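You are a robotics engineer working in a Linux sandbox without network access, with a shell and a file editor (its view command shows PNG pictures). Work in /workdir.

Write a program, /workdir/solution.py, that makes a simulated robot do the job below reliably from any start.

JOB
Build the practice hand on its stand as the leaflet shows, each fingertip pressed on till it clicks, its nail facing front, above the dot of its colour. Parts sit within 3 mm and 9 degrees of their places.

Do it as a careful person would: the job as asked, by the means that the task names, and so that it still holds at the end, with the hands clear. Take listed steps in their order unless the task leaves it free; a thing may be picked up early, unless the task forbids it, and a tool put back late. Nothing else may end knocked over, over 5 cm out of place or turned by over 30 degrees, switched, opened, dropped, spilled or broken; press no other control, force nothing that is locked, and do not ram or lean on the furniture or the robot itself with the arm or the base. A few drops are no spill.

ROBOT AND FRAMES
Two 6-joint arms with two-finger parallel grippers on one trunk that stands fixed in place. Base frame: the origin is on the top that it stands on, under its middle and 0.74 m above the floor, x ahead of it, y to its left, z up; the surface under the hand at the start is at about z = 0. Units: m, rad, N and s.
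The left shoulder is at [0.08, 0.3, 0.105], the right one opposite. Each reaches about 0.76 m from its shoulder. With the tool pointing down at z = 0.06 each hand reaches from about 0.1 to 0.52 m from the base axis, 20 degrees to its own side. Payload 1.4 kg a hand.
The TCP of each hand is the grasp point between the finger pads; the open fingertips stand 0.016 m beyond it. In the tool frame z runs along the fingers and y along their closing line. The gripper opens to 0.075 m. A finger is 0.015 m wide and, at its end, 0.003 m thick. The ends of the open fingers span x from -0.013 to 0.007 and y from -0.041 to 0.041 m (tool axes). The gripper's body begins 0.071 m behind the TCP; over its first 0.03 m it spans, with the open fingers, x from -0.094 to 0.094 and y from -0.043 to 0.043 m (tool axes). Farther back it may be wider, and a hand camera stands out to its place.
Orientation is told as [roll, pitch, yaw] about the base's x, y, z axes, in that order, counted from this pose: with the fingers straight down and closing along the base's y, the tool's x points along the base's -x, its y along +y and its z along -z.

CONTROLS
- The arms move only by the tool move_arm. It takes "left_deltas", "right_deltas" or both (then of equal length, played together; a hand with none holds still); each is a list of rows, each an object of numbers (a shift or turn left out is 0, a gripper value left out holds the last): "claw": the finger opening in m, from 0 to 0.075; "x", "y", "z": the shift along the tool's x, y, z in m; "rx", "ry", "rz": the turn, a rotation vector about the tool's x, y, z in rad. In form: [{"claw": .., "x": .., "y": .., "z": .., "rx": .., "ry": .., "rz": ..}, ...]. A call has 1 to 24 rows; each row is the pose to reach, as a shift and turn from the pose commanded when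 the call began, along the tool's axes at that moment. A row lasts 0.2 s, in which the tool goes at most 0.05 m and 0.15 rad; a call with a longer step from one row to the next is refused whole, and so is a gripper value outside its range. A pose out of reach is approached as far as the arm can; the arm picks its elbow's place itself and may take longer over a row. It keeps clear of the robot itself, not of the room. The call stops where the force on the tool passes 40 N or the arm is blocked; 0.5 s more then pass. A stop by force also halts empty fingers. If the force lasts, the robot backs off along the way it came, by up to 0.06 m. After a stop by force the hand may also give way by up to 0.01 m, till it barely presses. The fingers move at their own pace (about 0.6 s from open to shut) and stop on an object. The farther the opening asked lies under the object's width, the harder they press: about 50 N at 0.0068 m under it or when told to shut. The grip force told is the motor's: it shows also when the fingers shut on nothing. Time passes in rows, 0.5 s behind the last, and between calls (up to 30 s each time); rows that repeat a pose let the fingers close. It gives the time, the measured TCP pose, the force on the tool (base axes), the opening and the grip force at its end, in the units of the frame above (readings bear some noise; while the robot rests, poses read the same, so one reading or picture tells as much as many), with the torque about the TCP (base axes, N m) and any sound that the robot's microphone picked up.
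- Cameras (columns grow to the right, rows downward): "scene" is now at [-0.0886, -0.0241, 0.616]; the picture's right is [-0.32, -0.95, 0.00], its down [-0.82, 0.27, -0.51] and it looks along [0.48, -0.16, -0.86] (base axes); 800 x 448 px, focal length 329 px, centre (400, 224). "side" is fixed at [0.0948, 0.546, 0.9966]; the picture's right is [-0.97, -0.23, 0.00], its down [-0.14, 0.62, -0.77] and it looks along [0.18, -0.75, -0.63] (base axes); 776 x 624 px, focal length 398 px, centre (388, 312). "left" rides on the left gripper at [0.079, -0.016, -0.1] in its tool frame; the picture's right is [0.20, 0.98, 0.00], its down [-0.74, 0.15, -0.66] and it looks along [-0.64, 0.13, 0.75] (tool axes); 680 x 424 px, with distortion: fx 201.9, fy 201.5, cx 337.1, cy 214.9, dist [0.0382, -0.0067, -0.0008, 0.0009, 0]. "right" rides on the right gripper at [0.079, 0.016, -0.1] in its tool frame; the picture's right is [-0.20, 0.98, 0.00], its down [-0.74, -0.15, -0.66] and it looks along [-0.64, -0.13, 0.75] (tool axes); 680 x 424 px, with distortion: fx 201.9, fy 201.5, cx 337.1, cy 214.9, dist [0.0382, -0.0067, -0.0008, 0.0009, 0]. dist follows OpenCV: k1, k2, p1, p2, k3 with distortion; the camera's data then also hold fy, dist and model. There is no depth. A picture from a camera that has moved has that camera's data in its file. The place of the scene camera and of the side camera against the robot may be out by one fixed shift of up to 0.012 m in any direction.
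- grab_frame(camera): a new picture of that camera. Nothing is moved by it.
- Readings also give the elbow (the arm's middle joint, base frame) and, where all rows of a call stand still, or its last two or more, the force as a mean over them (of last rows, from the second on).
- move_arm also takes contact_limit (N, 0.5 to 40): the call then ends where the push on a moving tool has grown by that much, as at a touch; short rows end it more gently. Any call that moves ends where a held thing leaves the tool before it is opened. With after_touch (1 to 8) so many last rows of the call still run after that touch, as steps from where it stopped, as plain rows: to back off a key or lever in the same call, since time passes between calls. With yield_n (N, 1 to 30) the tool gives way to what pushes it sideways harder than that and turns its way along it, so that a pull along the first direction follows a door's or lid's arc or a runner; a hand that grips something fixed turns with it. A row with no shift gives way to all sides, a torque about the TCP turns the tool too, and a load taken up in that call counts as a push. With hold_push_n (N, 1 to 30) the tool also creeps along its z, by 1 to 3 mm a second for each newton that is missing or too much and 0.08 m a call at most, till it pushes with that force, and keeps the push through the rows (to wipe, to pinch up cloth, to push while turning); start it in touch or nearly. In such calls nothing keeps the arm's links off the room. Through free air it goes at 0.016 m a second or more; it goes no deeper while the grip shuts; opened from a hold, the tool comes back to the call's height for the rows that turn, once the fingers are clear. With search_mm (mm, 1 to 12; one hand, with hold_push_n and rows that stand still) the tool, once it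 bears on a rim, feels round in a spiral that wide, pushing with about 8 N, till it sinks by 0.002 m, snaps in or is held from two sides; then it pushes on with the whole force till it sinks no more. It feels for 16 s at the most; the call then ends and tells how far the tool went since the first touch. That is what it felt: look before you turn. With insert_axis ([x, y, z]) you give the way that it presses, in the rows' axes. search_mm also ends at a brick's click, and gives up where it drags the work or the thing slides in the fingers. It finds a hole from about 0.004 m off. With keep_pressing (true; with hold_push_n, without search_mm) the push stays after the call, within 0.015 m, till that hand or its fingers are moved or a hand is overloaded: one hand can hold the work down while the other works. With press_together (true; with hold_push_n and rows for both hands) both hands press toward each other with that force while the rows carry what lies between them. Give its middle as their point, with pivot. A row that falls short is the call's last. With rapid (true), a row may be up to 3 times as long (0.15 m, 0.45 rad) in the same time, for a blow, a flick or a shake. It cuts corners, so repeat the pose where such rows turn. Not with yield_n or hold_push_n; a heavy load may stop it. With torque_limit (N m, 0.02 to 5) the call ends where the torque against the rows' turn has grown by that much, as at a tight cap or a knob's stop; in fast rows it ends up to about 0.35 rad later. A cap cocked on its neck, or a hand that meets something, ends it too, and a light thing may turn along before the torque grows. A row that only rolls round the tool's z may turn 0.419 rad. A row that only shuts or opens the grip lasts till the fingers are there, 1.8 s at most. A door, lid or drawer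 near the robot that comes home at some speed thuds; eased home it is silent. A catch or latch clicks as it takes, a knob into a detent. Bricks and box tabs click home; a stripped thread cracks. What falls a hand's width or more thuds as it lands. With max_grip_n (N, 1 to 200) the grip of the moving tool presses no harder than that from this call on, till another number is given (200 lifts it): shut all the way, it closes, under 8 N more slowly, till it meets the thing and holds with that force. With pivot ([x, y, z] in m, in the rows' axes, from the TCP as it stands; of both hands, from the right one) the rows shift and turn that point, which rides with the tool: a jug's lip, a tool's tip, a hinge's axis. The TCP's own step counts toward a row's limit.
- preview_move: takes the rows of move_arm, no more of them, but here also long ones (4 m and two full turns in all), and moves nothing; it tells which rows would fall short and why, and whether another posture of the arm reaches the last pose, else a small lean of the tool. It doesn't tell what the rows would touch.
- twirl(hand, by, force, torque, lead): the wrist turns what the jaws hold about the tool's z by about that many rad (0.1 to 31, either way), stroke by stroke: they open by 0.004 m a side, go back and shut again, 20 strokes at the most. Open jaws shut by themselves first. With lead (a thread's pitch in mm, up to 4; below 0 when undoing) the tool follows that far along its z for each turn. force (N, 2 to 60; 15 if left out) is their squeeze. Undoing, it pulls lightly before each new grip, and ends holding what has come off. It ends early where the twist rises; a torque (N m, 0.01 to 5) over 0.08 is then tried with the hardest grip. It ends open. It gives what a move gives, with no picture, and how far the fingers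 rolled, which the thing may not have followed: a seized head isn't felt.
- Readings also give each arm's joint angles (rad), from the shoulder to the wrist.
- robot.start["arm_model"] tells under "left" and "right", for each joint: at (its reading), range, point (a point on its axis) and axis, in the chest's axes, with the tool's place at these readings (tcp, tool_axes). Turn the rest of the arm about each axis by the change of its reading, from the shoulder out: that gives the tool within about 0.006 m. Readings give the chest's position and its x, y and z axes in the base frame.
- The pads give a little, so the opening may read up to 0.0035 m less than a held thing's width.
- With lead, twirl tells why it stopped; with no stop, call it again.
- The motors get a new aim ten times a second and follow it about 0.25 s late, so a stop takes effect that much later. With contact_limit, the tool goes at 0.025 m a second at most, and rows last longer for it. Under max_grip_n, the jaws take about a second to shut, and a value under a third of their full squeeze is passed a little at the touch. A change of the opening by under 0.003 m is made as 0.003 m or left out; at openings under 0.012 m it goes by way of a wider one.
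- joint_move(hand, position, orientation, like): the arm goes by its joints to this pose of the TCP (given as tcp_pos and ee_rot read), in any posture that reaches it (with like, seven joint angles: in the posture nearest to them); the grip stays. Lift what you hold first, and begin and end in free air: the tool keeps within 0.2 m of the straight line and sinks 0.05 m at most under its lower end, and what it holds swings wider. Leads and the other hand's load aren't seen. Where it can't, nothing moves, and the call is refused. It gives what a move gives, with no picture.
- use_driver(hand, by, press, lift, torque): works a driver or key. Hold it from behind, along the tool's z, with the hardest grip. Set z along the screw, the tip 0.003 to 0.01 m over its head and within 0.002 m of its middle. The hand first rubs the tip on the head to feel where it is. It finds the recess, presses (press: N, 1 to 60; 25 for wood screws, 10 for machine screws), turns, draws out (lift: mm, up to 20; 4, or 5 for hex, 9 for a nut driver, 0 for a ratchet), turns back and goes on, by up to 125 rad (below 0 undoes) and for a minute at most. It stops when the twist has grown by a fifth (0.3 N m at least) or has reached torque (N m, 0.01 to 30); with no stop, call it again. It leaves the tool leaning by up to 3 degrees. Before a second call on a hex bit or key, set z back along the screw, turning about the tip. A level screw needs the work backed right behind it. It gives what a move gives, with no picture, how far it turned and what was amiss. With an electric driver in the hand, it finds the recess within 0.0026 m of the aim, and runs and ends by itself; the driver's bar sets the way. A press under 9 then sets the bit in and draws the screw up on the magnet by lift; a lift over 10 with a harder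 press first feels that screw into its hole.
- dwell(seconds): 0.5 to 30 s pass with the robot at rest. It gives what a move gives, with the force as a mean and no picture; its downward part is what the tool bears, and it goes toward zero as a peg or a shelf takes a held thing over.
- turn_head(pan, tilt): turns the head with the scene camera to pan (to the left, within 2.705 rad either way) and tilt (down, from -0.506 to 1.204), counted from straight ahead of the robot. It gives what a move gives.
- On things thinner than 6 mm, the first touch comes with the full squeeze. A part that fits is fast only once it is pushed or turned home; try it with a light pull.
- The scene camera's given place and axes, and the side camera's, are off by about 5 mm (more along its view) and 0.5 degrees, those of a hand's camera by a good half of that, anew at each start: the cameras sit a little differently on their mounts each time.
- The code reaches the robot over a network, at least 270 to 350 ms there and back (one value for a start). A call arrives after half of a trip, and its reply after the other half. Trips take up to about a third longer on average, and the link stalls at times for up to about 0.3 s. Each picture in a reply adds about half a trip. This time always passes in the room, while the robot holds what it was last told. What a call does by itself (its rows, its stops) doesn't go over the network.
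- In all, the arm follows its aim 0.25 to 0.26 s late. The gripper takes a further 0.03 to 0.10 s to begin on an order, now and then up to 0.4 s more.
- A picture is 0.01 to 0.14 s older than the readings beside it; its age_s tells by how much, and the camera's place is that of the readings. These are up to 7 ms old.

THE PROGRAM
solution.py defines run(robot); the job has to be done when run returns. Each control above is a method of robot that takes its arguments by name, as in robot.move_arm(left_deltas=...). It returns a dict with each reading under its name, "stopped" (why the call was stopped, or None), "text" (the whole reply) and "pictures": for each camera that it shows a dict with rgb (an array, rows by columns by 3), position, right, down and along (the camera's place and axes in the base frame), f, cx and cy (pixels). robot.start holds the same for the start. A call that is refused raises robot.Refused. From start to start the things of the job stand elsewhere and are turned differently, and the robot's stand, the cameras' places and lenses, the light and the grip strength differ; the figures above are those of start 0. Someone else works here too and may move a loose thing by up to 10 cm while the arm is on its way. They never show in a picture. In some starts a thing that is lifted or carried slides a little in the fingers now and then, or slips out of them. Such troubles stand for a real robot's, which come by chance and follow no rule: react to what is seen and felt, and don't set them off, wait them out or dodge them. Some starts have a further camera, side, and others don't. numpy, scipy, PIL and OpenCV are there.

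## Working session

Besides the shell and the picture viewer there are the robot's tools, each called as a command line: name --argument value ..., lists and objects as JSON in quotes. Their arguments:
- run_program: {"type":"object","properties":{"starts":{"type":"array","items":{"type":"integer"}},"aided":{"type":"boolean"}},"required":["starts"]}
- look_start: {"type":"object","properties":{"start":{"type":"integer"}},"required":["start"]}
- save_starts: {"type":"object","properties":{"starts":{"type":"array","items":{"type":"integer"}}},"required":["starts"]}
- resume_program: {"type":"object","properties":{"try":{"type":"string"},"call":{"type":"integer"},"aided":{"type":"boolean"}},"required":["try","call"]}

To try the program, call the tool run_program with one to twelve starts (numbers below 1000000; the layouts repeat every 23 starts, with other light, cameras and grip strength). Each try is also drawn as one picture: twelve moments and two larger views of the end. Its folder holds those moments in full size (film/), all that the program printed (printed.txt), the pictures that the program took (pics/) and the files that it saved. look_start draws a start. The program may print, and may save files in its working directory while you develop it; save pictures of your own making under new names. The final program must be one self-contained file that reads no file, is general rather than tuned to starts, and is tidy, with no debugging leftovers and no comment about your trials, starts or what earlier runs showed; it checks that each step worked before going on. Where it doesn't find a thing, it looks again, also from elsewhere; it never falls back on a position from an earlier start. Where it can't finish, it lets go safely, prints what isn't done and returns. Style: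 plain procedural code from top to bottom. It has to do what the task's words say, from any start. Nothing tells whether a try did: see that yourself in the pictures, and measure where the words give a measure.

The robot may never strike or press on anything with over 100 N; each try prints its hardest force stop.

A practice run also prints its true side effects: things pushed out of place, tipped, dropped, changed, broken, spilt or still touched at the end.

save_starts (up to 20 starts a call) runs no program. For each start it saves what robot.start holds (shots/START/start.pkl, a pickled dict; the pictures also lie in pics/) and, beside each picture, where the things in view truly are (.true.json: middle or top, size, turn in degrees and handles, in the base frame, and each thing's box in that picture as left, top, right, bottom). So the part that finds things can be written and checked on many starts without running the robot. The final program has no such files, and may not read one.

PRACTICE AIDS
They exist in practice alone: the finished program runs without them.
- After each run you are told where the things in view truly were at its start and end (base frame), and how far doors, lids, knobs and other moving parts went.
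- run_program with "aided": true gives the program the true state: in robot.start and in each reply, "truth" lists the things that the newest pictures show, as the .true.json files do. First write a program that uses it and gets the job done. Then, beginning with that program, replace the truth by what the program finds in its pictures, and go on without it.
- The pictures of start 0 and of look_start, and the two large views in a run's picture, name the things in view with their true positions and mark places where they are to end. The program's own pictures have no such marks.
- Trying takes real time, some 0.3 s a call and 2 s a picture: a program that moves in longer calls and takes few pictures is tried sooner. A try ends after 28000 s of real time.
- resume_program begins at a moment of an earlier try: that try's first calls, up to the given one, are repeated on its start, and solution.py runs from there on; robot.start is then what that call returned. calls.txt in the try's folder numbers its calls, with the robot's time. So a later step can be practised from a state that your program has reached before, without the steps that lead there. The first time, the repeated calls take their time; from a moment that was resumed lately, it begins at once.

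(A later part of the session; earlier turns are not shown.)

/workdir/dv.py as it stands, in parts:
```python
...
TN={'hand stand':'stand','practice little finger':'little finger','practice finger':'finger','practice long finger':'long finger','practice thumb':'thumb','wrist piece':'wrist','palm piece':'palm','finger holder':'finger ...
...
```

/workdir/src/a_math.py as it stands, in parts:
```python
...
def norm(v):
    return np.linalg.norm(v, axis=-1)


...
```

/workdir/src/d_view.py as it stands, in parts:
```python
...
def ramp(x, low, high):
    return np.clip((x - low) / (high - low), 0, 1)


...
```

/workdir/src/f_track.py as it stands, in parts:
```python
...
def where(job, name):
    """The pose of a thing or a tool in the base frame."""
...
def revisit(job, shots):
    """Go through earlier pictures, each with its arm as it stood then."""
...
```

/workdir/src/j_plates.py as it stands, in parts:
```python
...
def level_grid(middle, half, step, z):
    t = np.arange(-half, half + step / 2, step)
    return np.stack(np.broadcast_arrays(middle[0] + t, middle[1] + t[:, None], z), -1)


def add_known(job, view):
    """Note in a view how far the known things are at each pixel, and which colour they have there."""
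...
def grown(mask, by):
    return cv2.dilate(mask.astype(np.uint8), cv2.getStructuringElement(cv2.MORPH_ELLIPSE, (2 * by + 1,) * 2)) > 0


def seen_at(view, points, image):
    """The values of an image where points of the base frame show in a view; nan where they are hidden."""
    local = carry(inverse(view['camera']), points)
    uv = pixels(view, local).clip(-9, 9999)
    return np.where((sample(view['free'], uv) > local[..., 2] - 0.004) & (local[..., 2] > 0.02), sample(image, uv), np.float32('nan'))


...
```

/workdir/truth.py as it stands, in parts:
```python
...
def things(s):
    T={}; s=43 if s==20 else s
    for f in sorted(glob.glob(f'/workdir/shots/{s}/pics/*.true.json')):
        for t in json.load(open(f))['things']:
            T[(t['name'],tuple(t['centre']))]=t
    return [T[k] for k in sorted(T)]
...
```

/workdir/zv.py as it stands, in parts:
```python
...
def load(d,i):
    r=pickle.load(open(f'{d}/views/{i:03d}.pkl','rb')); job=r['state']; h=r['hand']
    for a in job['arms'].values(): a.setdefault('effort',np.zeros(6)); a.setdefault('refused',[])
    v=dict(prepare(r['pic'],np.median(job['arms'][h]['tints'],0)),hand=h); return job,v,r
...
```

```bash
cd /workdir; cat src/k_hands.py; for f in dv.py rp.py t8.py xl.py zv.py cv.py truth.py solution.py; do echo "#### $f"; cat $f; done
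```

```text
# ---------------------------------------------------------------- taking a part and putting it in its place

IN_SOCKET = doubt(0.3, 1.5, tilt=0.9, height=0.25)


def in_tool_axes(job, hand, name, spread):
    """Let a held part have moved in the jaws, by a spread given along the tool's axes at the TCP."""
    at, change = job['things'][name]['at'], swing(where(job, hand), where(job, name))
    job['cov'][at, at] += change @ np.diag(spread ** 2) @ change.T


def grasp(job, hand, name, grip):
    """Close the jaws on a part and lift it out of its socket."""
    arm, claw = job['arms'][hand], min(grip['width'] + 2 * grip['slack'], 0.075)

    def tool(back):
        return where(job, name) @ grip['tool'] @ shift(0, 0, -back)

    travel(job, hand, way_out(job, hand, backward(foot_of(job, hand), tool(BACK_OFF)), claw)[-1], claw)
    look(job, hand)
    follow(job, hand, straight(job, hand, tool(BACK_OFF), 0.008))
    look(job, hand)
    trim(job, hand, np.eye(4), tool(BACK_OFF), np.array([1.5, 0.7, 3, 25, 25, 25]) * MM, 2)
    follow(job, hand, straight(job, hand, tool(0)))
    look(job, hand)
    trim(job, hand, np.eye(4), tool(0), np.array([0.9, 0.6, 1.2, 15, 20, 20]) * MM, 3)
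    send(job, hand, [arm['aim']], claw=0, max_grip_n=7)
    send(job, hand, [arm['aim']] * 2, claw=0, max_grip_n=200)
    require(abs(arm['gap'] - grip['width']) < 0.005, 'the jaws did not close on it')
    hand_over(job, name, hand)
    arm['holds'] = name
    in_tool_axes(job, hand, name, np.array([0.4, 1.0, 0.4, 25, 15, 25]) * MM)
    look(job, hand)
    up = peg_length(name) + 0.008
    follow(job, hand, straight(job, hand, moved(where(job, hand), up * EZ), 0.003))
    in_tool_axes(job, hand, name, np.array([0.3, 0.3, 0.3, 10, 15, 10]) * MM)
    look(job, hand)


def lead_of(name):
    """The pose of the end with which a part goes on or in, in the part's axes."""
    return shift(0, 0, 0 if name in TIPS else -peg_length(name))


def misfit(job, name, on, seat):
    """How far a part's leading end is from where it ends up, in the seat's axes."""
    return offset(where(job, on) @ seat @ lead_of(name), where(job, name) @ lead_of(name))


def land(job, hand, name, on, seat, aside):
    """Hover over a socket and lower the part into its mouth by the shoulder alone, which leaves the other joints still."""
    depth, foot = peg_length(name), foot_of(job, hand)
    for height in (0.003, 0.002):
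        look(job, hand)
        goal = where(job, on) @ seat @ lead_of(name) @ shift(*aside, depth + height)
        sinking = joint_slopes(foot, joints_of(job, hand), goal)[:, 1]
        sinking = sinking / -sinking[2]
        riding = job['things'][name]['pose'] @ lead_of(name)
        trim(job, hand, riding, nudged(goal, -(height + 0.001) * sinking * [1, 1, 0, 1, 1, 1]), np.array([0.35, 0.35, 1.0, 12, 12, 20]) * MM)
    q = joints_of(job, hand)
    turn_by = (misfit(job, name, on, seat)[2] - depth + 0.004) / -joint_slopes(foot, q, goal)[2, 1]
    follow(job, hand, [q + np.eye(6)[1] * turn_by * share for share in (0.5, 1)])


def push(job, hand, name, on, seat, steps):
    """Push a held part along its seat's axis: each step is a height, a downward force, two sideways forces and a twist."""
    end = where(job, on) @ seat @ lead_of(name)
    bear(job, hand, job['things'][name]['pose'] @ lead_of(name),
         [(end @ shift(0, 0, height), np.array([x, y, -down, 0, 0, twist])) for height, down, x, y, twist in steps])
    return misfit(job, name, on, seat)


def slide_home(job, hand, name, on, seat):
    """Ease a part from the mouth of its socket down to its seat, wiggling where it catches; gives the height left."""
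    now, wiggles = misfit(job, name, on, seat), [1.5, 2.5, 3.5, 5]
    while now[2] > 0.0012 and norm(now[:2]) < 0.004:
        before, low = now[2], max(now[2] - 0.005, -0.002)
        now = push(job, hand, name, on, seat, [((before + low) / 2, 1, 0, 0, 0)] + [(low, 2, 0, 0, 0)] * 2)
        if now[2] > max(0.0012, before - 0.0012):
            if not wiggles:
                break
            force, low = wiggles.pop(0), now[2] - 0.003
            rounds = np.repeat([0, 180, 90, 270, 45, 225, 135, 315], 2) * DEG
            now = push(job, hand, name, on, seat, [(low, 3, force * np.cos(t), force * np.sin(t), 0.1 * force * np.sin(2 * t + 1)) for t in rounds] + [(low, 3, 0, 0, 0)] * 2)
    return now[2]


def insert(job, hand, name, on, seat):
    """Put the held part on its seat."""
    depth = peg_length(name)

    def tool(height):
        return where(job, on) @ seat @ shift(0, 0, height) @ inverse(job['things'][name]['pose'])

    travel(job, hand, way_out(job, hand, backward(foot_of(job, hand), tool(depth + 0.008)), job['arms'][hand]['gap'])[-1])
    in_tool_axes(job, hand, name, np.array([0.2, 0.1, 0.2, 4, 6, 4]) * MM)
    look(job, hand)
    for attempt in range(12):
        follow(job, hand, straight(job, hand, tool(depth + 0.005)))
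        aside = 0.0006 * np.sqrt(max(attempt - 1, 0)) * np.array([np.cos(2.4 * attempt), np.sin(2.4 * attempt)])
        land(job, hand, name, on, seat, aside)
        if misfit(job, name, on, seat)[2] < depth - 0.0015 and slide_home(job, hand, name, on, seat) < 0.0012:
            return
        relax(job, hand)
        shake(job, on)
    require(False, 'it does not go in')


def let_go(job, hand, name, on, seat, grip):
    """Open the jaws and back away."""
    arm = job['arms'][hand]
    relax(job, hand)
    send(job, hand, [arm['aim']] * 2, claw=max(grip['width'], arm['gap']) + 2 * grip['leeway'])
    arm['holds'] = None
    put(job, name, on, seat, IN_SOCKET)
    shake(job, on)
    follow(job, hand, straight(job, hand, where(job, hand) @ shift(0, 0, -BACK_OFF), 0.005))
    look(job, hand)
#### dv.py
"dev loader: execs src pieces + drawing helpers"
import glob,pickle,sys,time,json,os
for _f in sorted(glob.glob('/workdir/src/*.py')): exec(compile(open(_f).read(),_f,'exec'))
np.set_printoptions(precision=3,suppress=True,linewidth=220)
def draw(view,lines,z=2,crop=None,txt=None):
    im=(np.clip(view['rgb'][:,:,::-1]*.85,0,1)**.8*255).astype(np.uint8)
    x0=y0=0
    if crop is not None:
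        x0,y0,w,h=[int(c) for c in crop]; x0=int(np.clip(x0,0,im.shape[1]-w)); y0=int(np.clip(y0,0,im.shape[0]-h)); im=im[y0:y0+h,x0:x0+w]
    im=cv2.resize(im,None,fx=z,fy=z,interpolation=cv2.INTER_CUBIC)
    for l in (lines.values() if isinstance(lines,dict) else lines):
        for i,uv in enumerate(l['uv']):
            c=(0,220,0) if 'weight' not in l or l['weight'][i]>.2 else (0,0,255)
            p=((uv-[x0,y0]+0.5)*z-0.5)
            if z>=2.5: cv2.circle(im,(int(p[0]*16),int(p[1]*16)),12,c,-1,cv2.LINE_AA,4)
            else: cv2.circle(im,(int(round(p[0])),int(round(p[1]))),0,c,-1)
    if txt is not None: cv2.putText(im,str(txt),(5,20),0,0.55,(0,0,255),2)
    return im
def tile(ims,n,path):
    ims=list(ims)
    while len(ims)%n: ims.append(ims[0]*0)
    cv2.imwrite(path,np.vstack([np.hstack(ims[i:i+n]) for i in range(0,len(ims),n)]))
TN={'hand stand':'stand','practice little finger':'little finger','practice finger':'finger','practice long finger':'long finger','practice thumb':'thumb','wrist piece':'wrist','palm piece':'palm','finger holder':'finger holder','palm holder':'palm holder',**{c+' fingertip':c+' tip' for c in('red','pink','yellow','teal','blue')}}
def true_poses(things):
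    "upright things only are right"
    out={}
    for t in things:
        n=TN.get(t['name'])
        if 'leaflet' in t['name']: out['leaflet']=pose(turn(EZ*t['yaw']*DEG),[*t['centre'][:2],.024])@shift(.123,-.0444,0)
        if n is None: continue
        c=np.array(t['centre']); R=turn(EZ*t['yaw']*DEG)
        z=PLATES[n]*MM if n in PLATES else t['foot_top_z'][0]+(0 if n in TIPS else .016 if n=='wrist' else .02 if n=='palm' else .014)
        T=pose(R,[c[0],c[1],z])
        if n=='palm': T=T@shift(-0.0126,0,0)
        if n=='finger': out.setdefault('_f',[]).append(T)
        elif t['tilt']<12: out[n]=T
    if 'finger holder' in out:
        for T in out.get('_f',[]): out['index finger' if (inverse(out['finger holder'])@T)[0,3]>0 else 'ring finger']=T
    out.pop('_f',0)
    return out
def seed_truth(job,things,spread=1.):
    TP=true_poses(things)
    for n in PLATES:
        if n in TP: put(job,n,None,TP[n],doubt(spread,spread/2,0.05,0.1))
    for n,T in TP.items():
        if n in PLATES: continue
        on,S=STORES[n]
        if on not in TP: continue
        if norm((TP[on]@S)[:3,3]-T[:3,3])<.004: put(job,n,on,S,doubt(.4,1.5,.7,.2))
        else: put(job,n,None,T,doubt(1.5,3,5 if n=='wrist' else 1,1))
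#### rp.py
"replay of the saved surveys"
import sys; sys.path.insert(0,'/workdir')
exec(open('/workdir/dv.py').read())
import truth as TR
RUN={s:f'/workdir/runs/{23 if s<3 else 24 if s<13 else 26:03d}_start{43 if s==20 else s}' for s in range(23)}
class Replay:
    Refused=Exception
    def __init__(r,s): r.raw=pickle.load(open(RUN[s]+'/survey.pkl','rb')); r.start=r.raw[0]['reading']
    def grab_frame(r,camera): return dict(pictures={camera:r.now['pic']})
    def dwell(r,seconds): return r.now['reading']
    def at(r,job,k): r.now=r.raw[k]; job['arms'][r.now['hand']]['way']=r.now['way']; note(job,r.now['reading']); return r.now['hand']
#### t8.py
exec(open('/workdir/rp.py').read())
os.makedirs('st',exist_ok=True)
for s in eval(sys.argv[1]):
    R=Replay(s); job=new_job(R); shots=[take_shot(job,R.at(job,k)) for k in range(12)]; t0=time.time()
    find_plates(job,shots,list(PLATES)); tell_holders(job,shots); find_stored(job,shots); TP=true_poses(TR.things(s))
    c=sum(np.array([backing(v,scene_in_camera(job,v['hand']),k) for k in range(len(known(job)))]) for v in revisit(job,shots)); sup=share_of(c)
    print(s,' '.join('%.0f/%.1f'%(norm(d[:2])*1e3,d[5]/DEG) for d in [offset(TP.get(n,where(job,n)),where(job,n)) for n in PLATES]),'|',' '.join('%.0f'%(100*x) for x in sup[:4]),'min %.0f'%(100*sup[4:].min()),len(known(job)),'%.0fs'%(time.time()-t0),flush=True)
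    job.pop('robot'); pickle.dump((job,shots),open(f'st/{s}.pkl','wb'))
#### xl.py
"experiment helpers"
import sys; sys.path.insert(0,'/workdir')
exec(open('/workdir/dv.py').read())
import truth as TR, copy
NV=[0]; CALLS=[0]
class Spy:
    def __init__(s,r): s.r=r; s.start=r.start; s.Refused=r.Refused; s.lastpic=None
    def __getattr__(s,k):
        f=getattr(s.r,k)
        def g(**a):
            CALLS[0]+=1; r=f(**a)
            if k=='grab_frame': s.lastpic=r['pictures'][a['camera']]; s.truth=r.get('truth')
            else:
                extra=[l for l in r['text'].split('\n') if l and not l.startswith(('left_','right_','chest','clock','head','right joints allow','left joints allow'))]
                if extra or r['stopped']: print('   ! call',CALLS[0],k,r['stopped'],extra)
            return r
        return g
_look=look
def state(job): return copy.deepcopy({k:v for k,v in job.items() if k not in('robot','reading')})
def look(job,hand,names=None,tries=1,tag=''):
    b=snapshot(job); before={n:inverse(where(job,hand)@mount_of(job,hand))@where(job,n) for n in known(job)}
    v=_look(job,hand,names,tries); NV[0]+=1; os.makedirs('views',exist_ok=True)
    held=job['arms'][hand]['holds']
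    tag=tag or sys._getframe(1).f_code.co_name
    print('  look',NV[0],tag,' '.join('%s %.0f'%(n[:3]+n[5:6].strip(),100*x['support']) for n,x in v['lines'].items() if len(x['uv'])>25),'' if held is None else '| '+mm(offset(before[held],inverse(v['camera'])@where(job,held))))
    cv2.imwrite('views/%03d.jpg'%NV[0],draw(v,v['lines'],3,(200,70,280,220),'%d %s'%(NV[0],tag)))
    pickle.dump(dict(pic=job['robot'].lastpic,state=state(job),hand=hand,tag=tag),open('views/%03d.pkl'%NV[0],'wb'))
    return v
def checkpoint(job,name):
    pickle.dump(state(job),open(f'cp_{name}.pkl','wb')); print('CHECKPOINT',name,'call',CALLS[0])
def resume(robot,path):
    job=pickle.load(open(path,'rb')); job['robot']=Spy(robot); note(job,robot.start if 'right_tcp_pos' in robot.start else robot.dwell(seconds=.5)); return job
def leaflet_obstacle(s):
    t=[t for t in TR.things(s%23) if 'leaflet' in t['name']]
    c,yaw=(t[0]['centre'],t[0]['yaw']) if t else ([.302,-.629,0],133) if s%23==21 else ([.52,0,0],-90)
    return obstacle(dict(lofts=[loft([(0,210,97,1,0,0),(265,210,12,1,0,85)])*MM],centre=np.array([0,0,.1]),radius=.29),pose(turn(EZ*yaw*DEG),[c[0],c[1],0]),.01)
def desc(G): return 'z%.0f t%.0f p%.0f'%((G@shift(0,0,.007))[2,3]*1e3,np.degrees(np.arctan2(-G[2,0],-G[2,2])),np.degrees(np.arctan2(-G[0,1],G[1,1])))
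def F(job,h):
    r=job['reading']; return np.array(r.get(h+'_mean force',r[h+'_wrist_force']))
def err(job,h,T): 
    W=where(job,h); return (np.r_[W[:3,3]-T[:3,3],turn_vector(W[:3,:3]@T[:3,:3].T)]*1e3).round(1)
def choose(job,h,n):
    g=grips_on(n); ob=surroundings(job,h,[n]); up=EZ*(peg_length(n)+.013); on,S=SEATS[n]; best=None
    r1,e1,q1=grip_room(job,h,g,where(job,n),up,.005,ob)
    for flip in([0,np.pi] if n not in TIPS and n!='palm' else [0]):
        r2,e2,q2=grip_room(job,h,g,where(job,on)@S@spin(EZ,flip),up,.0012,ob)
        c=np.where((r1>.002)&(r2>.0005),g['cost']+.002/np.maximum(r2,1e-4)+.002/np.maximum(r1,1e-4)+.03/np.maximum(np.minimum(e1,e2),.01),99); k=c.argmin()
        if best is None or c[k]<best[0]: best=(c[k],g['tool'][k],g['width'][k],S@spin(EZ,flip))
    print('grip',n,'cost %.2f'%best[0],desc(best[1]),best[2])
    return best if best[0]<99 else None
def begin(robot,s,h='right'):
    job=new_job(Spy(robot)); seed_truth(job,TR.things(s%23)); job['room']=[leaflet_obstacle(s)]
    for k in HANDS: take_aim(job,k)
    travel(job,'left',np.array([1.0,-.7,1.5,1.2,0,0]))
    for i,q in enumerate([[-.5,-.1,1.6,1.4,.6,-1.6],[.6,-.2,1.7,1.4,.6,-1.6],[.3,-.3,1.9,1.4,0,0],[.6,-.2,1.7,1.4,-.6,1.6]]):
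        attempt(travel,job,h,np.array(q,float)); look(job,h,tries=5 if i==0 else 1,tag='survey')
    return job

def attempt(f,*a):
    try: f(*a); return True
    except RuntimeError as e: print('   TROUBLE',f.__name__,e); return False
ORDER=['wrist','palm','thumb','little finger','ring finger','index finger','long finger','red tip','blue tip','teal tip','pink tip','yellow tip']
def start_of(robot): return int(os.getcwd().split('start')[-1])
def wrap(name,after):
    f=globals()[name]
    def g(*a,**k):
        c=CALLS[0]; r=f(*a,**k); after(r,CALLS[0]-c,*a,**k); return r
    g.__name__=name; globals()[name]=g
def mm(v): return ' '.join('%.1f'%(x*1e3) for x in v)
def FT(job,h): return 'F '+' '.join('%.0f'%x for x in F(job,h))+' gap %.1f'%(job['arms'][h]['gap']*1e3)
wrap('trim',lambda r,c,job,h,rid,goal,*a:print('    trim',c,mm(offset(goal,where(job,h)@rid))))
wrap('land',lambda r,c,job,h,n,on,S,aside:print('   land',mm(aside),':',mm(misfit(job,n,on,S)-np.eye(6)[2]*peg_length(n)),FT(job,h)))
wrap('push',lambda r,c,job,h,n,on,S,st:print('   push','wiggle %g'%st[0][2] if len(st)>8 else '%.1f %gN'%(st[-1][0]*1e3,st[-1][1]),':',mm(r),FT(job,h)))
wrap('let_go',lambda r,c,job,h,n,on,S,g:print('  RESULT',n,mm(offset(S,job['things'][n]['pose'])),'call',CALLS[0]))

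def view_angles(job,hand,target,distance,toward,spread=.15,need=.012,count=1500,gap=None):
    random=job['random']
    back=unit(unit(np.array(toward,float))+random.normal(0,spread,(count,3)))
    ray=unit(np.c_[random.uniform(-.4,.4,count),random.uniform(-.35,0.05,count),np.ones(count)])
    def axes(z,any):
        x=unit(np.cross(any,z)); return np.stack([x,np.cross(z,x),z],-1)
    T=np.tile(np.eye(4),(count,1,1))
    T[:,:3,:3]=axes(-back,random.normal(size=(count,3)))@axes(ray,EY).transpose(0,2,1); T[:,:3,3]=target+distance*back
    q=backward(foot_of(job,hand),T@inverse(mount_of(job,hand)))
    room=room_for(job,hand,q,carried_balls(job,hand,job['arms'][hand]['gap'] if gap is None else gap),surroundings(job,hand))
    cost=np.where(room>need,norm(back-unit(np.array(toward,float)))*2+norm((q-joints_of(job,hand))*JOINT_REACH)+.004/np.maximum(room,1e-3)+.5*norm(ray-unit(np.array([0,-.25,1]))),np.inf)
    return q[cost.argmin()] if np.isfinite(cost.min()) else None
def close_up(job,hand,name,at,distance,toward,tag,world=False):
    for d in (distance+.04,distance):
        T=where(job,name)
        q=view_angles(job,hand,carry(T,np.array(at)*MM),d,toward if world else T[:3,:3]@np.array(toward,float),need=.008)
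        if q is None: print('no view',tag,d); return
        if not attempt(travel,job,hand,q): return
        look(job,hand,tag=tag if d==distance else 'pre')
        if job.get('warm',{}).get((hand,name)) : pass
#### zv.py
"zv.py run id [id..] : zoom with the stored (post-fit) state, no refit"
exec(open('/workdir/dv.py').read())
def load(d,i):
    r=pickle.load(open(f'{d}/views/{i:03d}.pkl','rb')); job=r['state']; h=r['hand']
    for a in job['arms'].values(): a.setdefault('effort',np.zeros(6)); a.setdefault('refused',[])
    v=dict(prepare(r['pic'],np.median(job['arms'][h]['tints'],0)),hand=h); return job,v,r
def lines_of(job,v,sp=2.):
    pl=scene_in_camera(job,v['hand']); return [outline(v,pl,k,sp) for k in range(len(known(job)))]
if __name__=='__main__':
    d=sys.argv[1]; crop=eval(sys.argv[2]); ims=[]
    for i in sys.argv[3:]:
        job,v,r=load(d,int(i)); ims.append(draw(v,lines_of(job,v,3),crop[4],crop[:4],i+' '+r['tag']))
    tile(ims,min(len(ims),max(1,1700//ims[0].shape[1])),'v/t.jpg')
#### cv.py
"cv.py run 'name,(x,y,z),halfsize_mm' ids : crops around a point of a thing; o flag = overlay"
exec(open('/workdir/zv.py').read().split("if __name__")[0])
def crop_at(job,v,name,at,half,size=420,overlay=True,txt=''):
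    if name is None: name,at=None,np.array(at)
    T=inverse(where(job,v['hand'])@mount_of(job,v['hand']))@where(job,name); p=carry(T,np.array(at)*MM); uv=pixels(v,p); r=half*MM/p[2]*v['f'][0]
    z=size/(2*r); M=np.array([[z,0,size/2-.5-z*uv[0]],[0,z,size/2-.5-z*uv[1]]])
    im=cv2.warpAffine((np.clip(v['rgb'][:,:,::-1]*.85,0,1)**.8*255).astype(np.uint8),M,(size,size),flags=cv2.INTER_CUBIC)
    if overlay:
        for l in lines_of(job,v,max(.7,9/z)):
            for q in l['uv']@M[:,:2].T+M[:,2]: cv2.circle(im,(int(q[0]*16),int(q[1]*16)),14,(0,220,0),-1,cv2.LINE_AA,4)
    cv2.putText(im,'%s %.0fmm'%(txt,p[2]*1e3),(5,18),0,.5,(0,0,255),1); return im
if __name__=='__main__':
    d=sys.argv[1]; ims=[]; ov=True; size=420
    for a in sys.argv[2:]:
        if a in('o','n'): ov=a=='o'
        elif a[0]=='s': size=int(a[1:])
        elif a[0]=='r': d=a
        elif not a.isdigit(): spec=eval(a)
        else:
            job,v,r=load(d,int(a)); ims.append(crop_at(job,v,*spec,size=size,overlay=ov,txt=a+' '+r['tag']))
    tile(ims,min(len(ims),1700//size),'v/t.jpg')
#### truth.py
import json,glob,pickle
def things(s):
    T={}; s=43 if s==20 else s
    for f in sorted(glob.glob(f'/workdir/shots/{s}/pics/*.true.json')):
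        for t in json.load(open(f))['things']:
            T[(t['name'],tuple(t['centre']))]=t
    return [T[k] for k in sorted(T)]
def start(s): return pickle.load(open(f'/workdir/shots/{s}/start.pkl','rb'))
#### solution.py
exec(open('/workdir/xl.py').read())
def run(robot):
    out=sys.stdout; sys.stdout=open('log.txt','w')
    s=start_of(robot); job=new_job(Spy(robot)); raw=[]
    for h in HANDS: take_aim(job,h); rise(job,h); swing_to(job,h,PARKED[h])
    for h in HANDS:
        for q in SURVEYS[h]:
            swing_to(job,h,q); raw.append(dict(hand=h,reading={k:v for k,v in job['reading'].items() if k!='pictures'},way=job['arms'][h]['way'],pic=robot.grab_frame(camera=h)['pictures'][h]))
        swing_to(job,h,PARKED[h])
    pickle.dump(raw,open('survey.pkl','wb')); pickle.dump(robot.grab_frame(camera='scene')['pictures']['scene'],open('scene.pkl','wb'))
    th=TR.things(s%23); seed_truth(job,th); job['room']=[leaflet_obstacle(s)]; loose=[]
    for t in th:
        n=TN.get(t['name'])
        if n in STORES and (job['things'][n]['pose'] is None or job['things'][n]['on'] is None):
            job['things'][n]['pose']=None; loose.append((n,np.array(t['centre']))); big=n in('wrist','palm')
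            job['room'].append(post(*t['centre'][:2],0,.11 if big else .06,.07 if big else .035))
    for h in HANDS:
        mine=[(n,c) for n,c in loose if (c[1]>-.02)==(h=='left')]
        if not mine: continue
        for q in SURVEYS[h][1:5]:
            swing_to(job,h,q); look(job,h,tries=6,tag='survey')
        for n,c in mine:
            to=unit((foot_of(job,h)[:3,3]-c)*[1,1,0])
            for side in (EZ,unit(EZ+turn(EZ*1.2)@to),unit(EZ+to),unit(EZ+turn(-EZ*1.2)@to)):
                for d in(.14,.18,.22,.27,.33,.4):
                    q=viewpoint(job,h,c,d,side)
                    if q is not None: break
                if q is not None and attempt(travel,job,h,q): look(job,h,tries=2,tag=n); print('close',n,d)
        attempt(travel,job,h,PARKED[h])
    sys.stdout=out
```

View /workdir/start0/pics/000_scene.png

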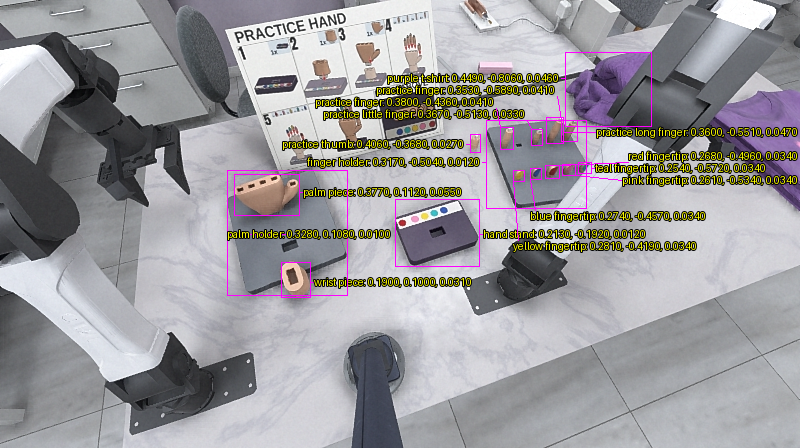

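```bash
cd /workdir; export OMP_NUM_THREADS=1 OPENBLAS_NUM_THREADS=1; cat > t10.py <<'E'
exec(open('/workdir/rp.py').read())
for s in range(23):
    job,shots=pickle.load(open(f'st/{s}.pkl','rb'))
    miss=[n for n in STORES if job['things'][n]['pose'] is None]
    out=[]
    for t in TR.things(s):
        n=TN.get(t['name'])
        if n in miss or (n=='finger' and any('finger' in m for m in miss)): out.append('%s(%.3f %.3f %.3f t%d)'%(n,*t['centre'],t['tilt']))
    print(s,miss,out)
print(TR.things(5)[0]); print(sorted({t['name'] for s in range(23) for t in TR.things(s)}))
E
python t10.py
```

```text
0 ['wrist', 'thumb'] ['thumb(0.406 -0.368 0.027 t0)', 'wrist(0.190 0.100 0.031 t8)']
1 ['thumb'] ['thumb(0.201 -0.404 0.010 t89)']
2 ['thumb'] ['thumb(0.018 -0.141 0.027 t0)']
3 ['thumb', 'yellow tip', 'teal tip'] ['thumb(0.124 -0.580 0.010 t89)', 'teal tip(0.282 -0.595 0.024 t92)', 'yellow tip(0.280 -0.403 0.024 t92)']
4 ['wrist', 'thumb', 'yellow tip'] ['thumb(0.211 -0.589 0.027 t0)', 'wrist(0.131 0.127 0.019 t95)', 'yellow tip(0.236 -0.391 0.024 t91)']
5 ['thumb', 'pink tip', 'yellow tip'] ['pink tip(0.236 -0.524 0.024 t91)', 'thumb(0.323 -0.308 0.010 t89)', 'yellow tip(0.239 -0.399 0.024 t92)']
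6 ['thumb', 'pink tip'] ['pink tip(0.236 -0.507 0.024 t92)', 'thumb(0.442 -0.527 0.027 t0)']
7 ['thumb'] ['thumb(0.250 0.007 0.027 t0)']
8 ['wrist', 'palm', 'thumb'] ['palm(0.438 -0.417 0.016 t92)', 'thumb(0.175 -0.234 0.027 t0)', 'wrist(0.531 -0.332 0.031 t8)']
9 ['wrist', 'thumb'] ['thumb(0.215 -0.238 0.027 t0)', 'wrist(0.515 -0.288 0.019 t95)']
10 ['palm', 'thumb', 'pink tip'] ['palm(0.214 0.089 0.051 t0)', 'pink tip(0.242 -0.418 0.024 t92)', 'thumb(0.442 -0.350 0.027 t0)']
11 ['wrist', 'thumb', 'teal tip'] ['thumb(0.390 -0.184 0.027 t0)', 'teal tip(0.219 -0.317 0.024 t92)', 'wrist(0.154 0.179 0.031 t8)']
12 ['thumb'] ['thumb(0.040 -0.169 0.027 t0)']
13 ['thumb', 'yellow tip'] ['thumb(0.137 -0.565 0.010 t89)', 'yellow tip(0.274 -0.407 0.024 t91)']
14 ['wrist', 'palm', 'thumb', 'teal tip'] ['palm(0.484 -0.458 0.051 t0)', 'thumb(0.161 -0.250 0.027 t0)', 'teal tip(0.134 0.011 0.024 t92)', 'wrist(0.539 -0.296 0.029 t0)']
15 ['wrist', 'thumb'] ['thumb(0.163 0.076 0.027 t0)', 'wrist(0.661 -0.376 0.031 t7)']
16 ['wrist'] ['wrist(0.637 -0.324 0.019 t95)']
17 ['thumb', 'yellow tip', 'blue tip'] ['blue tip(0.228 -0.074 0.024 t81)', 'thumb(0.058 -0.147 0.026 t89)', 'yellow tip(0.275 -0.114 0.024 t92)']
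18 ['thumb', 'red tip'] ['thumb(0.321 -0.069 0.027 t0)', 'red tip(0.194 -0.043 0.026 t88)']
19 ['thumb'] ['thumb(0.441 -0.420 0.027 t0)']
20 ['palm', 'thumb'] ['palm(0.469 -0.594 0.039 t48)', 'thumb(0.112 0.046 0.027 t0)']
21 ['thumb'] ['thumb(0.133 -0.257 0.027 t0)']
22 ['thumb', 'teal tip'] ['thumb(0.269 -0.134 0.027 t0)', 'teal tip(0.142 0.013 0.024 t92)']
{'name': 'blue fingertip', 'centre': [0.255, -0.436, 0.034], 'size': [0.015, 0.015, 0.036], 'yaw': -90.0, 'tilt': 0, 'foot_top_z': [0.016, 0.053], 'box': [457, 378, 463, 390]}
['blue fingertip', 'finger holder', 'hand stand', 'palm holder', 'palm piece', 'pink fingertip', 'practice finger', 'practice hand leaflet', 'practice little finger', 'practice long finger', 'practice thumb', 'purple t-shirt', 'red fingertip', 'teal fingertip', 'wax warmer', 'wrist piece', 'yellow fingertip']
```

```bash
cd /workdir; export OMP_NUM_THREADS=1 OPENBLAS_NUM_THREADS=1; cat > src/j_spots.py <<'E'


# ---------------------------------------------------------------- finding parts that lie about

def unexplained(job, view):
    """How much each pixel looks like a part that is not known yet; nan where a known thing could look the same."""
    add_known(job, view)
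    nails = np.max([view['like'][colour] for colour, _ in TIPS.values()], 0) * ~grown(view['colour'] == PURPLE, 3)
    masked = grown(np.isin(view['colour'], (WHITE, *HUES)), 3) | (view['free'] == 0)
    return np.where(masked, np.float32('nan'), np.maximum(view['like'][SKIN], nails))


def find_spots(job, shots):
    """Places at which the pictures agree on something of a part's colours, the surest first."""
    grid = np.array([level_grid((0.3, 0), 0.9, 0.005, z) for z in (0.012, 0.028, 0.045)])
    grid = grid[:, :, (grid[0, 0, :, 0] > -0.15) & (grid[0, 0, :, 0] < 0.8)]
    votes = np.zeros((2,) + grid.shape[:-1], np.float32)
    for view in revisit(job, shots):
        image = unexplained(job, view)
        image = np.where(np.isnan(image), image, cv2.dilate(np.nan_to_num(image), np.ones((3, 3), np.uint8)))
        seen = seen_at(view, grid, image)
        weight = ramp(norm(grid - view['camera'][:3, 3]), 0.9, 0.5) * ~np.isnan(seen)
        votes += [weight * np.nan_to_num(seen), weight]
    share = votes[0] / (votes[1] + 1)
    spots = []
    while share.max() > 0.3 and len(spots) < 30:
        at = np.unravel_index(share.argmax(), share.shape)
        near = norm(grid - grid[at]) < 0.03
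        spots.append((share[at], votes[1][at], np.average(grid[near], 0, share[near] ** 6), (share[near] > 0.8 * share[at]).sum()))
        share[norm((grid - grid[at])[..., :2]) < 0.03] = 0
    return spots
E
cat > t11.py <<'E'
exec(open('/workdir/rp.py').read())
for s in eval(sys.argv[1]):
    job,shots=pickle.load(open(f'st/{s}.pkl','rb')); t0=time.time()
    miss=[n for n in STORES if job['things'][n]['pose'] is None]
    tr=[(TN[t['name']],np.array(t['centre'])) for t in TR.things(s) if TN.get(t['name']) in miss]
    sp=find_spots(job,shots); out=[]; seen=set()
    for a,c,p,n in sp:
        d,m=min((norm((p-q)[:2]),m) for m,q in tr)
        out.append('%s %.2f/%.0f/%d'%((m[:4].upper()+'%.0f'%(d*1e3)) if d<.05 else '(%.2f %.2f %.0f)'%(*p[:2],p[2]*1e3),a,c,n)); seen.add(m if d<.03 else 0)
    print(s,'%.0fs'%(time.time()-t0),'MISSED' if set(miss)-seen else '',set(miss)-seen or '',' '.join(out[:12]),len(out))
E
python t11.py 'range(0,23,2)' > o1 & python t11.py 'range(1,23,2)' > o2; wait; sort -n o1 o2
```

```text
0 2s   WRIS14 0.86/6/95 WRIS15 0.86/6/62 WRIS21 0.86/6/32 THUM2 0.83/5/36 (0.67 -0.43 19) 0.71/2/23 WRIS36 0.53/5/6 WRIS43 0.33/6/3 7
1 2s   (0.62 -0.19 13) 0.79/4/14 THUM6 0.73/3/60 (0.10 -0.83 38) 0.47/1/2 (0.77 -0.69 40) 0.38/1/4 (0.60 -0.29 26) 0.35/3/61 (0.62 -0.27 16) 0.33/3/7 (0.70 -0.05 39) 0.32/1/5 (0.59 -0.34 19) 0.32/3/19 8
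2 2s   THUM4 0.83/5/42 (-0.08 -0.38 15) 0.51/1/16 (0.64 0.68 24) 0.50/2/45 (0.68 0.71 19) 0.48/2/34 (0.54 0.75 38) 0.43/2/12 (-0.05 -0.40 45) 0.43/1/2 (0.71 0.71 18) 0.42/1/21 (0.57 0.78 16) 0.40/2/13 (0.61 0.78 37) 0.39/2/56 (0.61 0.66 18) 0.39/2/13 (0.57 0.64 39) 0.38/3/9 THUM25 0.38/3/2 30
3 2s   YELL7 0.82/5/56 TEAL14 0.75/3/33 (0.68 -0.43 16) 0.70/3/19 THUM3 0.67/2/53 THUM20 0.67/2/11 TEAL10 0.63/3/2 YELL20 0.56/4/3 7
4 2s   WRIS19 0.84/5/74 WRIS12 0.84/5/67 WRIS21 0.84/5/53 WRIS29 0.83/5/16 THUM5 0.75/3/35 YELL11 0.74/3/34 (0.67 -0.44 18) 0.72/3/14 YELL10 0.70/3/4 THUM18 0.44/3/2 (0.64 -0.44 45) 0.37/3/2 WRIS47 0.35/4/11 (0.65 -0.53 27) 0.31/3/63 12
5 2s   THUM4 0.84/5/37 PINK4 0.75/3/40 YELL7 0.73/3/45 (0.67 -0.45 17) 0.72/3/18 THUM25 0.57/4/4 PINK23 0.33/2/4 6
6 2s   THUM1 0.77/3/55 (0.67 -0.44 16) 0.72/3/18 PINK5 0.67/2/47 PINK17 0.62/2/2 4
7 2s   THUM4 0.87/7/51 (-0.05 -0.35 38) 0.51/1/7 (0.67 0.71 40) 0.50/1/42 (0.63 0.68 19) 0.50/2/4 (-0.07 -0.38 18) 0.49/1/12 (0.69 0.73 17) 0.47/1/34 (0.70 0.71 26) 0.44/1/21 (-0.13 -0.26 38) 0.41/3/51 (-0.13 -0.29 26) 0.39/2/48 (0.62 0.80 38) 0.39/2/24 (0.72 0.75 38) 0.38/1/51 (0.62 0.76 39) 0.38/2/41 30
8 2s   (0.41 -0.37 19) 0.85/6/103 PALM38 0.83/5/67 PALM49 0.83/5/71 PALM20 0.82/5/50 (0.39 -0.43 38) 0.82/5/40 PALM17 0.82/5/62 PALM26 0.82/5/65 PALM19 0.82/5/42 (0.40 -0.46 23) 0.82/5/69 PALM41 0.82/5/11 PALM37 0.82/4/15 WRIS20 0.78/4/89 30
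9 2s   WRIS21 0.81/4/113 WRIS28 0.81/4/38 WRIS27 0.80/4/22 WRIS17 0.80/4/50 THUM9 0.73/3/37 (-0.07 -0.37 16) 0.52/1/5 (0.68 0.71 29) 0.52/2/58 (0.64 0.67 26) 0.48/2/40 WRIS38 0.44/4/1 (0.52 0.72 38) 0.43/2/29 (-0.05 -0.33 45) 0.43/1/1 (0.49 0.70 43) 0.42/2/2 30
10 2s   PALM39 0.87/7/71 PALM25 0.87/7/39 PALM6 0.87/6/114 THUM14 0.85/6/35 PALM23 0.84/5/41 PALM26 0.84/5/8 PALM43 0.84/5/33 (0.67 -0.35 16) 0.78/4/12 PINK10 0.73/3/41 PALM37 0.69/5/1 PINK20 0.67/2/2 (0.23 0.02 40) 0.42/7/5 17
11 2s   THUM8 0.86/6/32 WRIS13 0.84/5/91 WRIS20 0.81/4/65 WRIS19 0.80/4/67 WRIS33 0.80/4/44 (0.62 -0.19 14) 0.79/4/5 TEAL1 0.71/2/29 WRIS45 0.63/2/9 TEAL27 0.41/2/1 (0.61 -0.27 19) 0.40/4/29 (0.58 -0.30 38) 0.38/3/18 (0.59 -0.32 19) 0.37/3/18 15
12 2s   THUM18 0.78/4/30 THUM3 0.77/4/5 (0.64 0.69 17) 0.46/2/19 (0.67 0.72 38) 0.46/1/44 (0.69 0.74 17) 0.43/1/29 (-0.12 -0.27 29) 0.36/2/55 (-0.13 -0.25 29) 0.36/2/32 (0.71 0.72 27) 0.35/1/31 (-0.14 0.45 45) 0.35/1/23 (0.57 0.79 20) 0.34/2/6 (0.55 0.76 42) 0.33/2/2 (0.71 0.77 37) 0.32/1/72 19
13 2s   YELL10 0.79/4/39 (0.68 -0.44 16) 0.71/2/15 THUM3 0.67/2/52 THUM19 0.67/2/17 YELL18 0.50/1/1 5
14 2s   TEAL3 0.86/6/36 PALM34 0.82/5/70 PALM13 0.82/5/49 PALM25 0.82/5/44 PALM14 0.82/4/68 WRIS20 0.78/4/64 WRIS9 0.78/4/63 WRIS19 0.78/4/38 PALM35 0.78/3/40 WRIS31 0.77/3/34 (0.52 -0.50 36) 0.77/3/70 THUM3 0.73/3/38 30
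15 2s   THUM9 0.86/6/51 WRIS19 0.78/4/120 WRIS38 0.77/3/33 WRIS22 0.76/3/50 WRIS13 0.75/3/27 (0.65 0.69 19) 0.56/2/23 (0.71 -0.35 12) 0.52/3/4 (0.48 0.72 29) 0.52/2/9 (0.61 0.67 19) 0.48/2/12 (0.69 0.72 20) 0.48/1/45 WRIS37 0.47/3/2 (0.52 0.74 26) 0.46/3/18 30
16 2s   WRIS27 0.79/4/104 WRIS10 0.77/3/58 WRIS23 0.75/3/51 WRIS26 0.74/3/16 WRIS50 0.74/3/9 WRIS48 0.70/3/1 (-0.07 -0.38 16) 0.59/1/4 (0.64 0.67 34) 0.52/2/12 (0.67 0.69 19) 0.50/2/5 (0.69 0.72 27) 0.47/1/49 (-0.05 -0.40 45) 0.44/1/1 (0.65 0.73 41) 0.44/2/13 30
17 2s   BLUE12 0.86/6/34 YELL3 0.85/6/31 THUM13 0.81/4/50 THUM9 0.72/3/3 (-0.07 -0.38 13) 0.59/1/9 (0.64 0.67 18) 0.44/2/25 (0.68 0.71 38) 0.43/1/53 (0.53 0.72 39) 0.42/2/11 (0.66 0.68 16) 0.42/2/4 (0.70 0.73 17) 0.40/1/38 YELL15 0.38/3/1 (-0.14 0.45 45) 0.36/1/26 29
18 2s   THUM2 0.87/7/43 RED 7 0.87/6/44 (-0.08 -0.38 14) 0.70/2/11 RED 14 0.63/5/2 (0.66 0.70 39) 0.53/1/22 (0.69 0.73 18) 0.50/2/22 (0.62 0.67 18) 0.46/2/9 (-0.05 -0.39 45) 0.44/2/3 RED 34 0.43/3/1 (0.72 0.72 19) 0.43/1/22 (0.63 0.73 41) 0.40/2/24 (0.70 0.70 43) 0.39/1/2 27
19 2s   THUM5 0.82/5/35 (0.68 -0.44 17) 0.65/2/20 (0.64 -0.44 45) 0.48/2/1 3
20 2s   THUM5 0.83/5/32 PALM41 0.75/3/72 PALM39 0.75/3/54 PALM13 0.75/3/74 PALM33 0.75/3/30 PALM16 0.74/3/73 PALM27 0.74/3/52 PALM41 0.73/3/79 (0.52 -0.61 18) 0.73/3/45 (0.51 -0.64 33) 0.66/2/34 (-0.07 -0.37 16) 0.58/2/3 (0.61 0.66 17) 0.58/2/17 30
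21 2s   THUM13 0.64/2/36 THUM9 0.62/2/38 (-0.07 -0.38 18) 0.51/1/14 (-0.05 -0.39 45) 0.48/1/4 (0.66 0.71 39) 0.45/1/39 THUM31 0.43/1/1 (0.69 0.72 18) 0.42/1/25 (0.62 0.68 24) 0.38/2/7 (-0.14 -0.26 39) 0.37/2/48 (0.05 -0.30 41) 0.37/1/6 (0.68 0.75 27) 0.36/1/14 (-0.14 0.46 45) 0.35/1/18 20
22 2s   THUM3 0.87/7/47 TEAL6 0.86/6/34 (-0.07 -0.38 13) 0.61/2/7 (0.68 0.71 19) 0.46/2/37 (0.66 0.69 39) 0.44/2/25 THUM23 0.44/5/2 TEAL23 0.42/1/1 (0.62 0.67 27) 0.41/2/30 (-0.05 -0.36 45) 0.37/2/1 (-0.13 -0.30 19) 0.37/3/49 (0.70 0.69 33) 0.36/1/18 (0.62 0.76 39) 0.36/2/58 28
```

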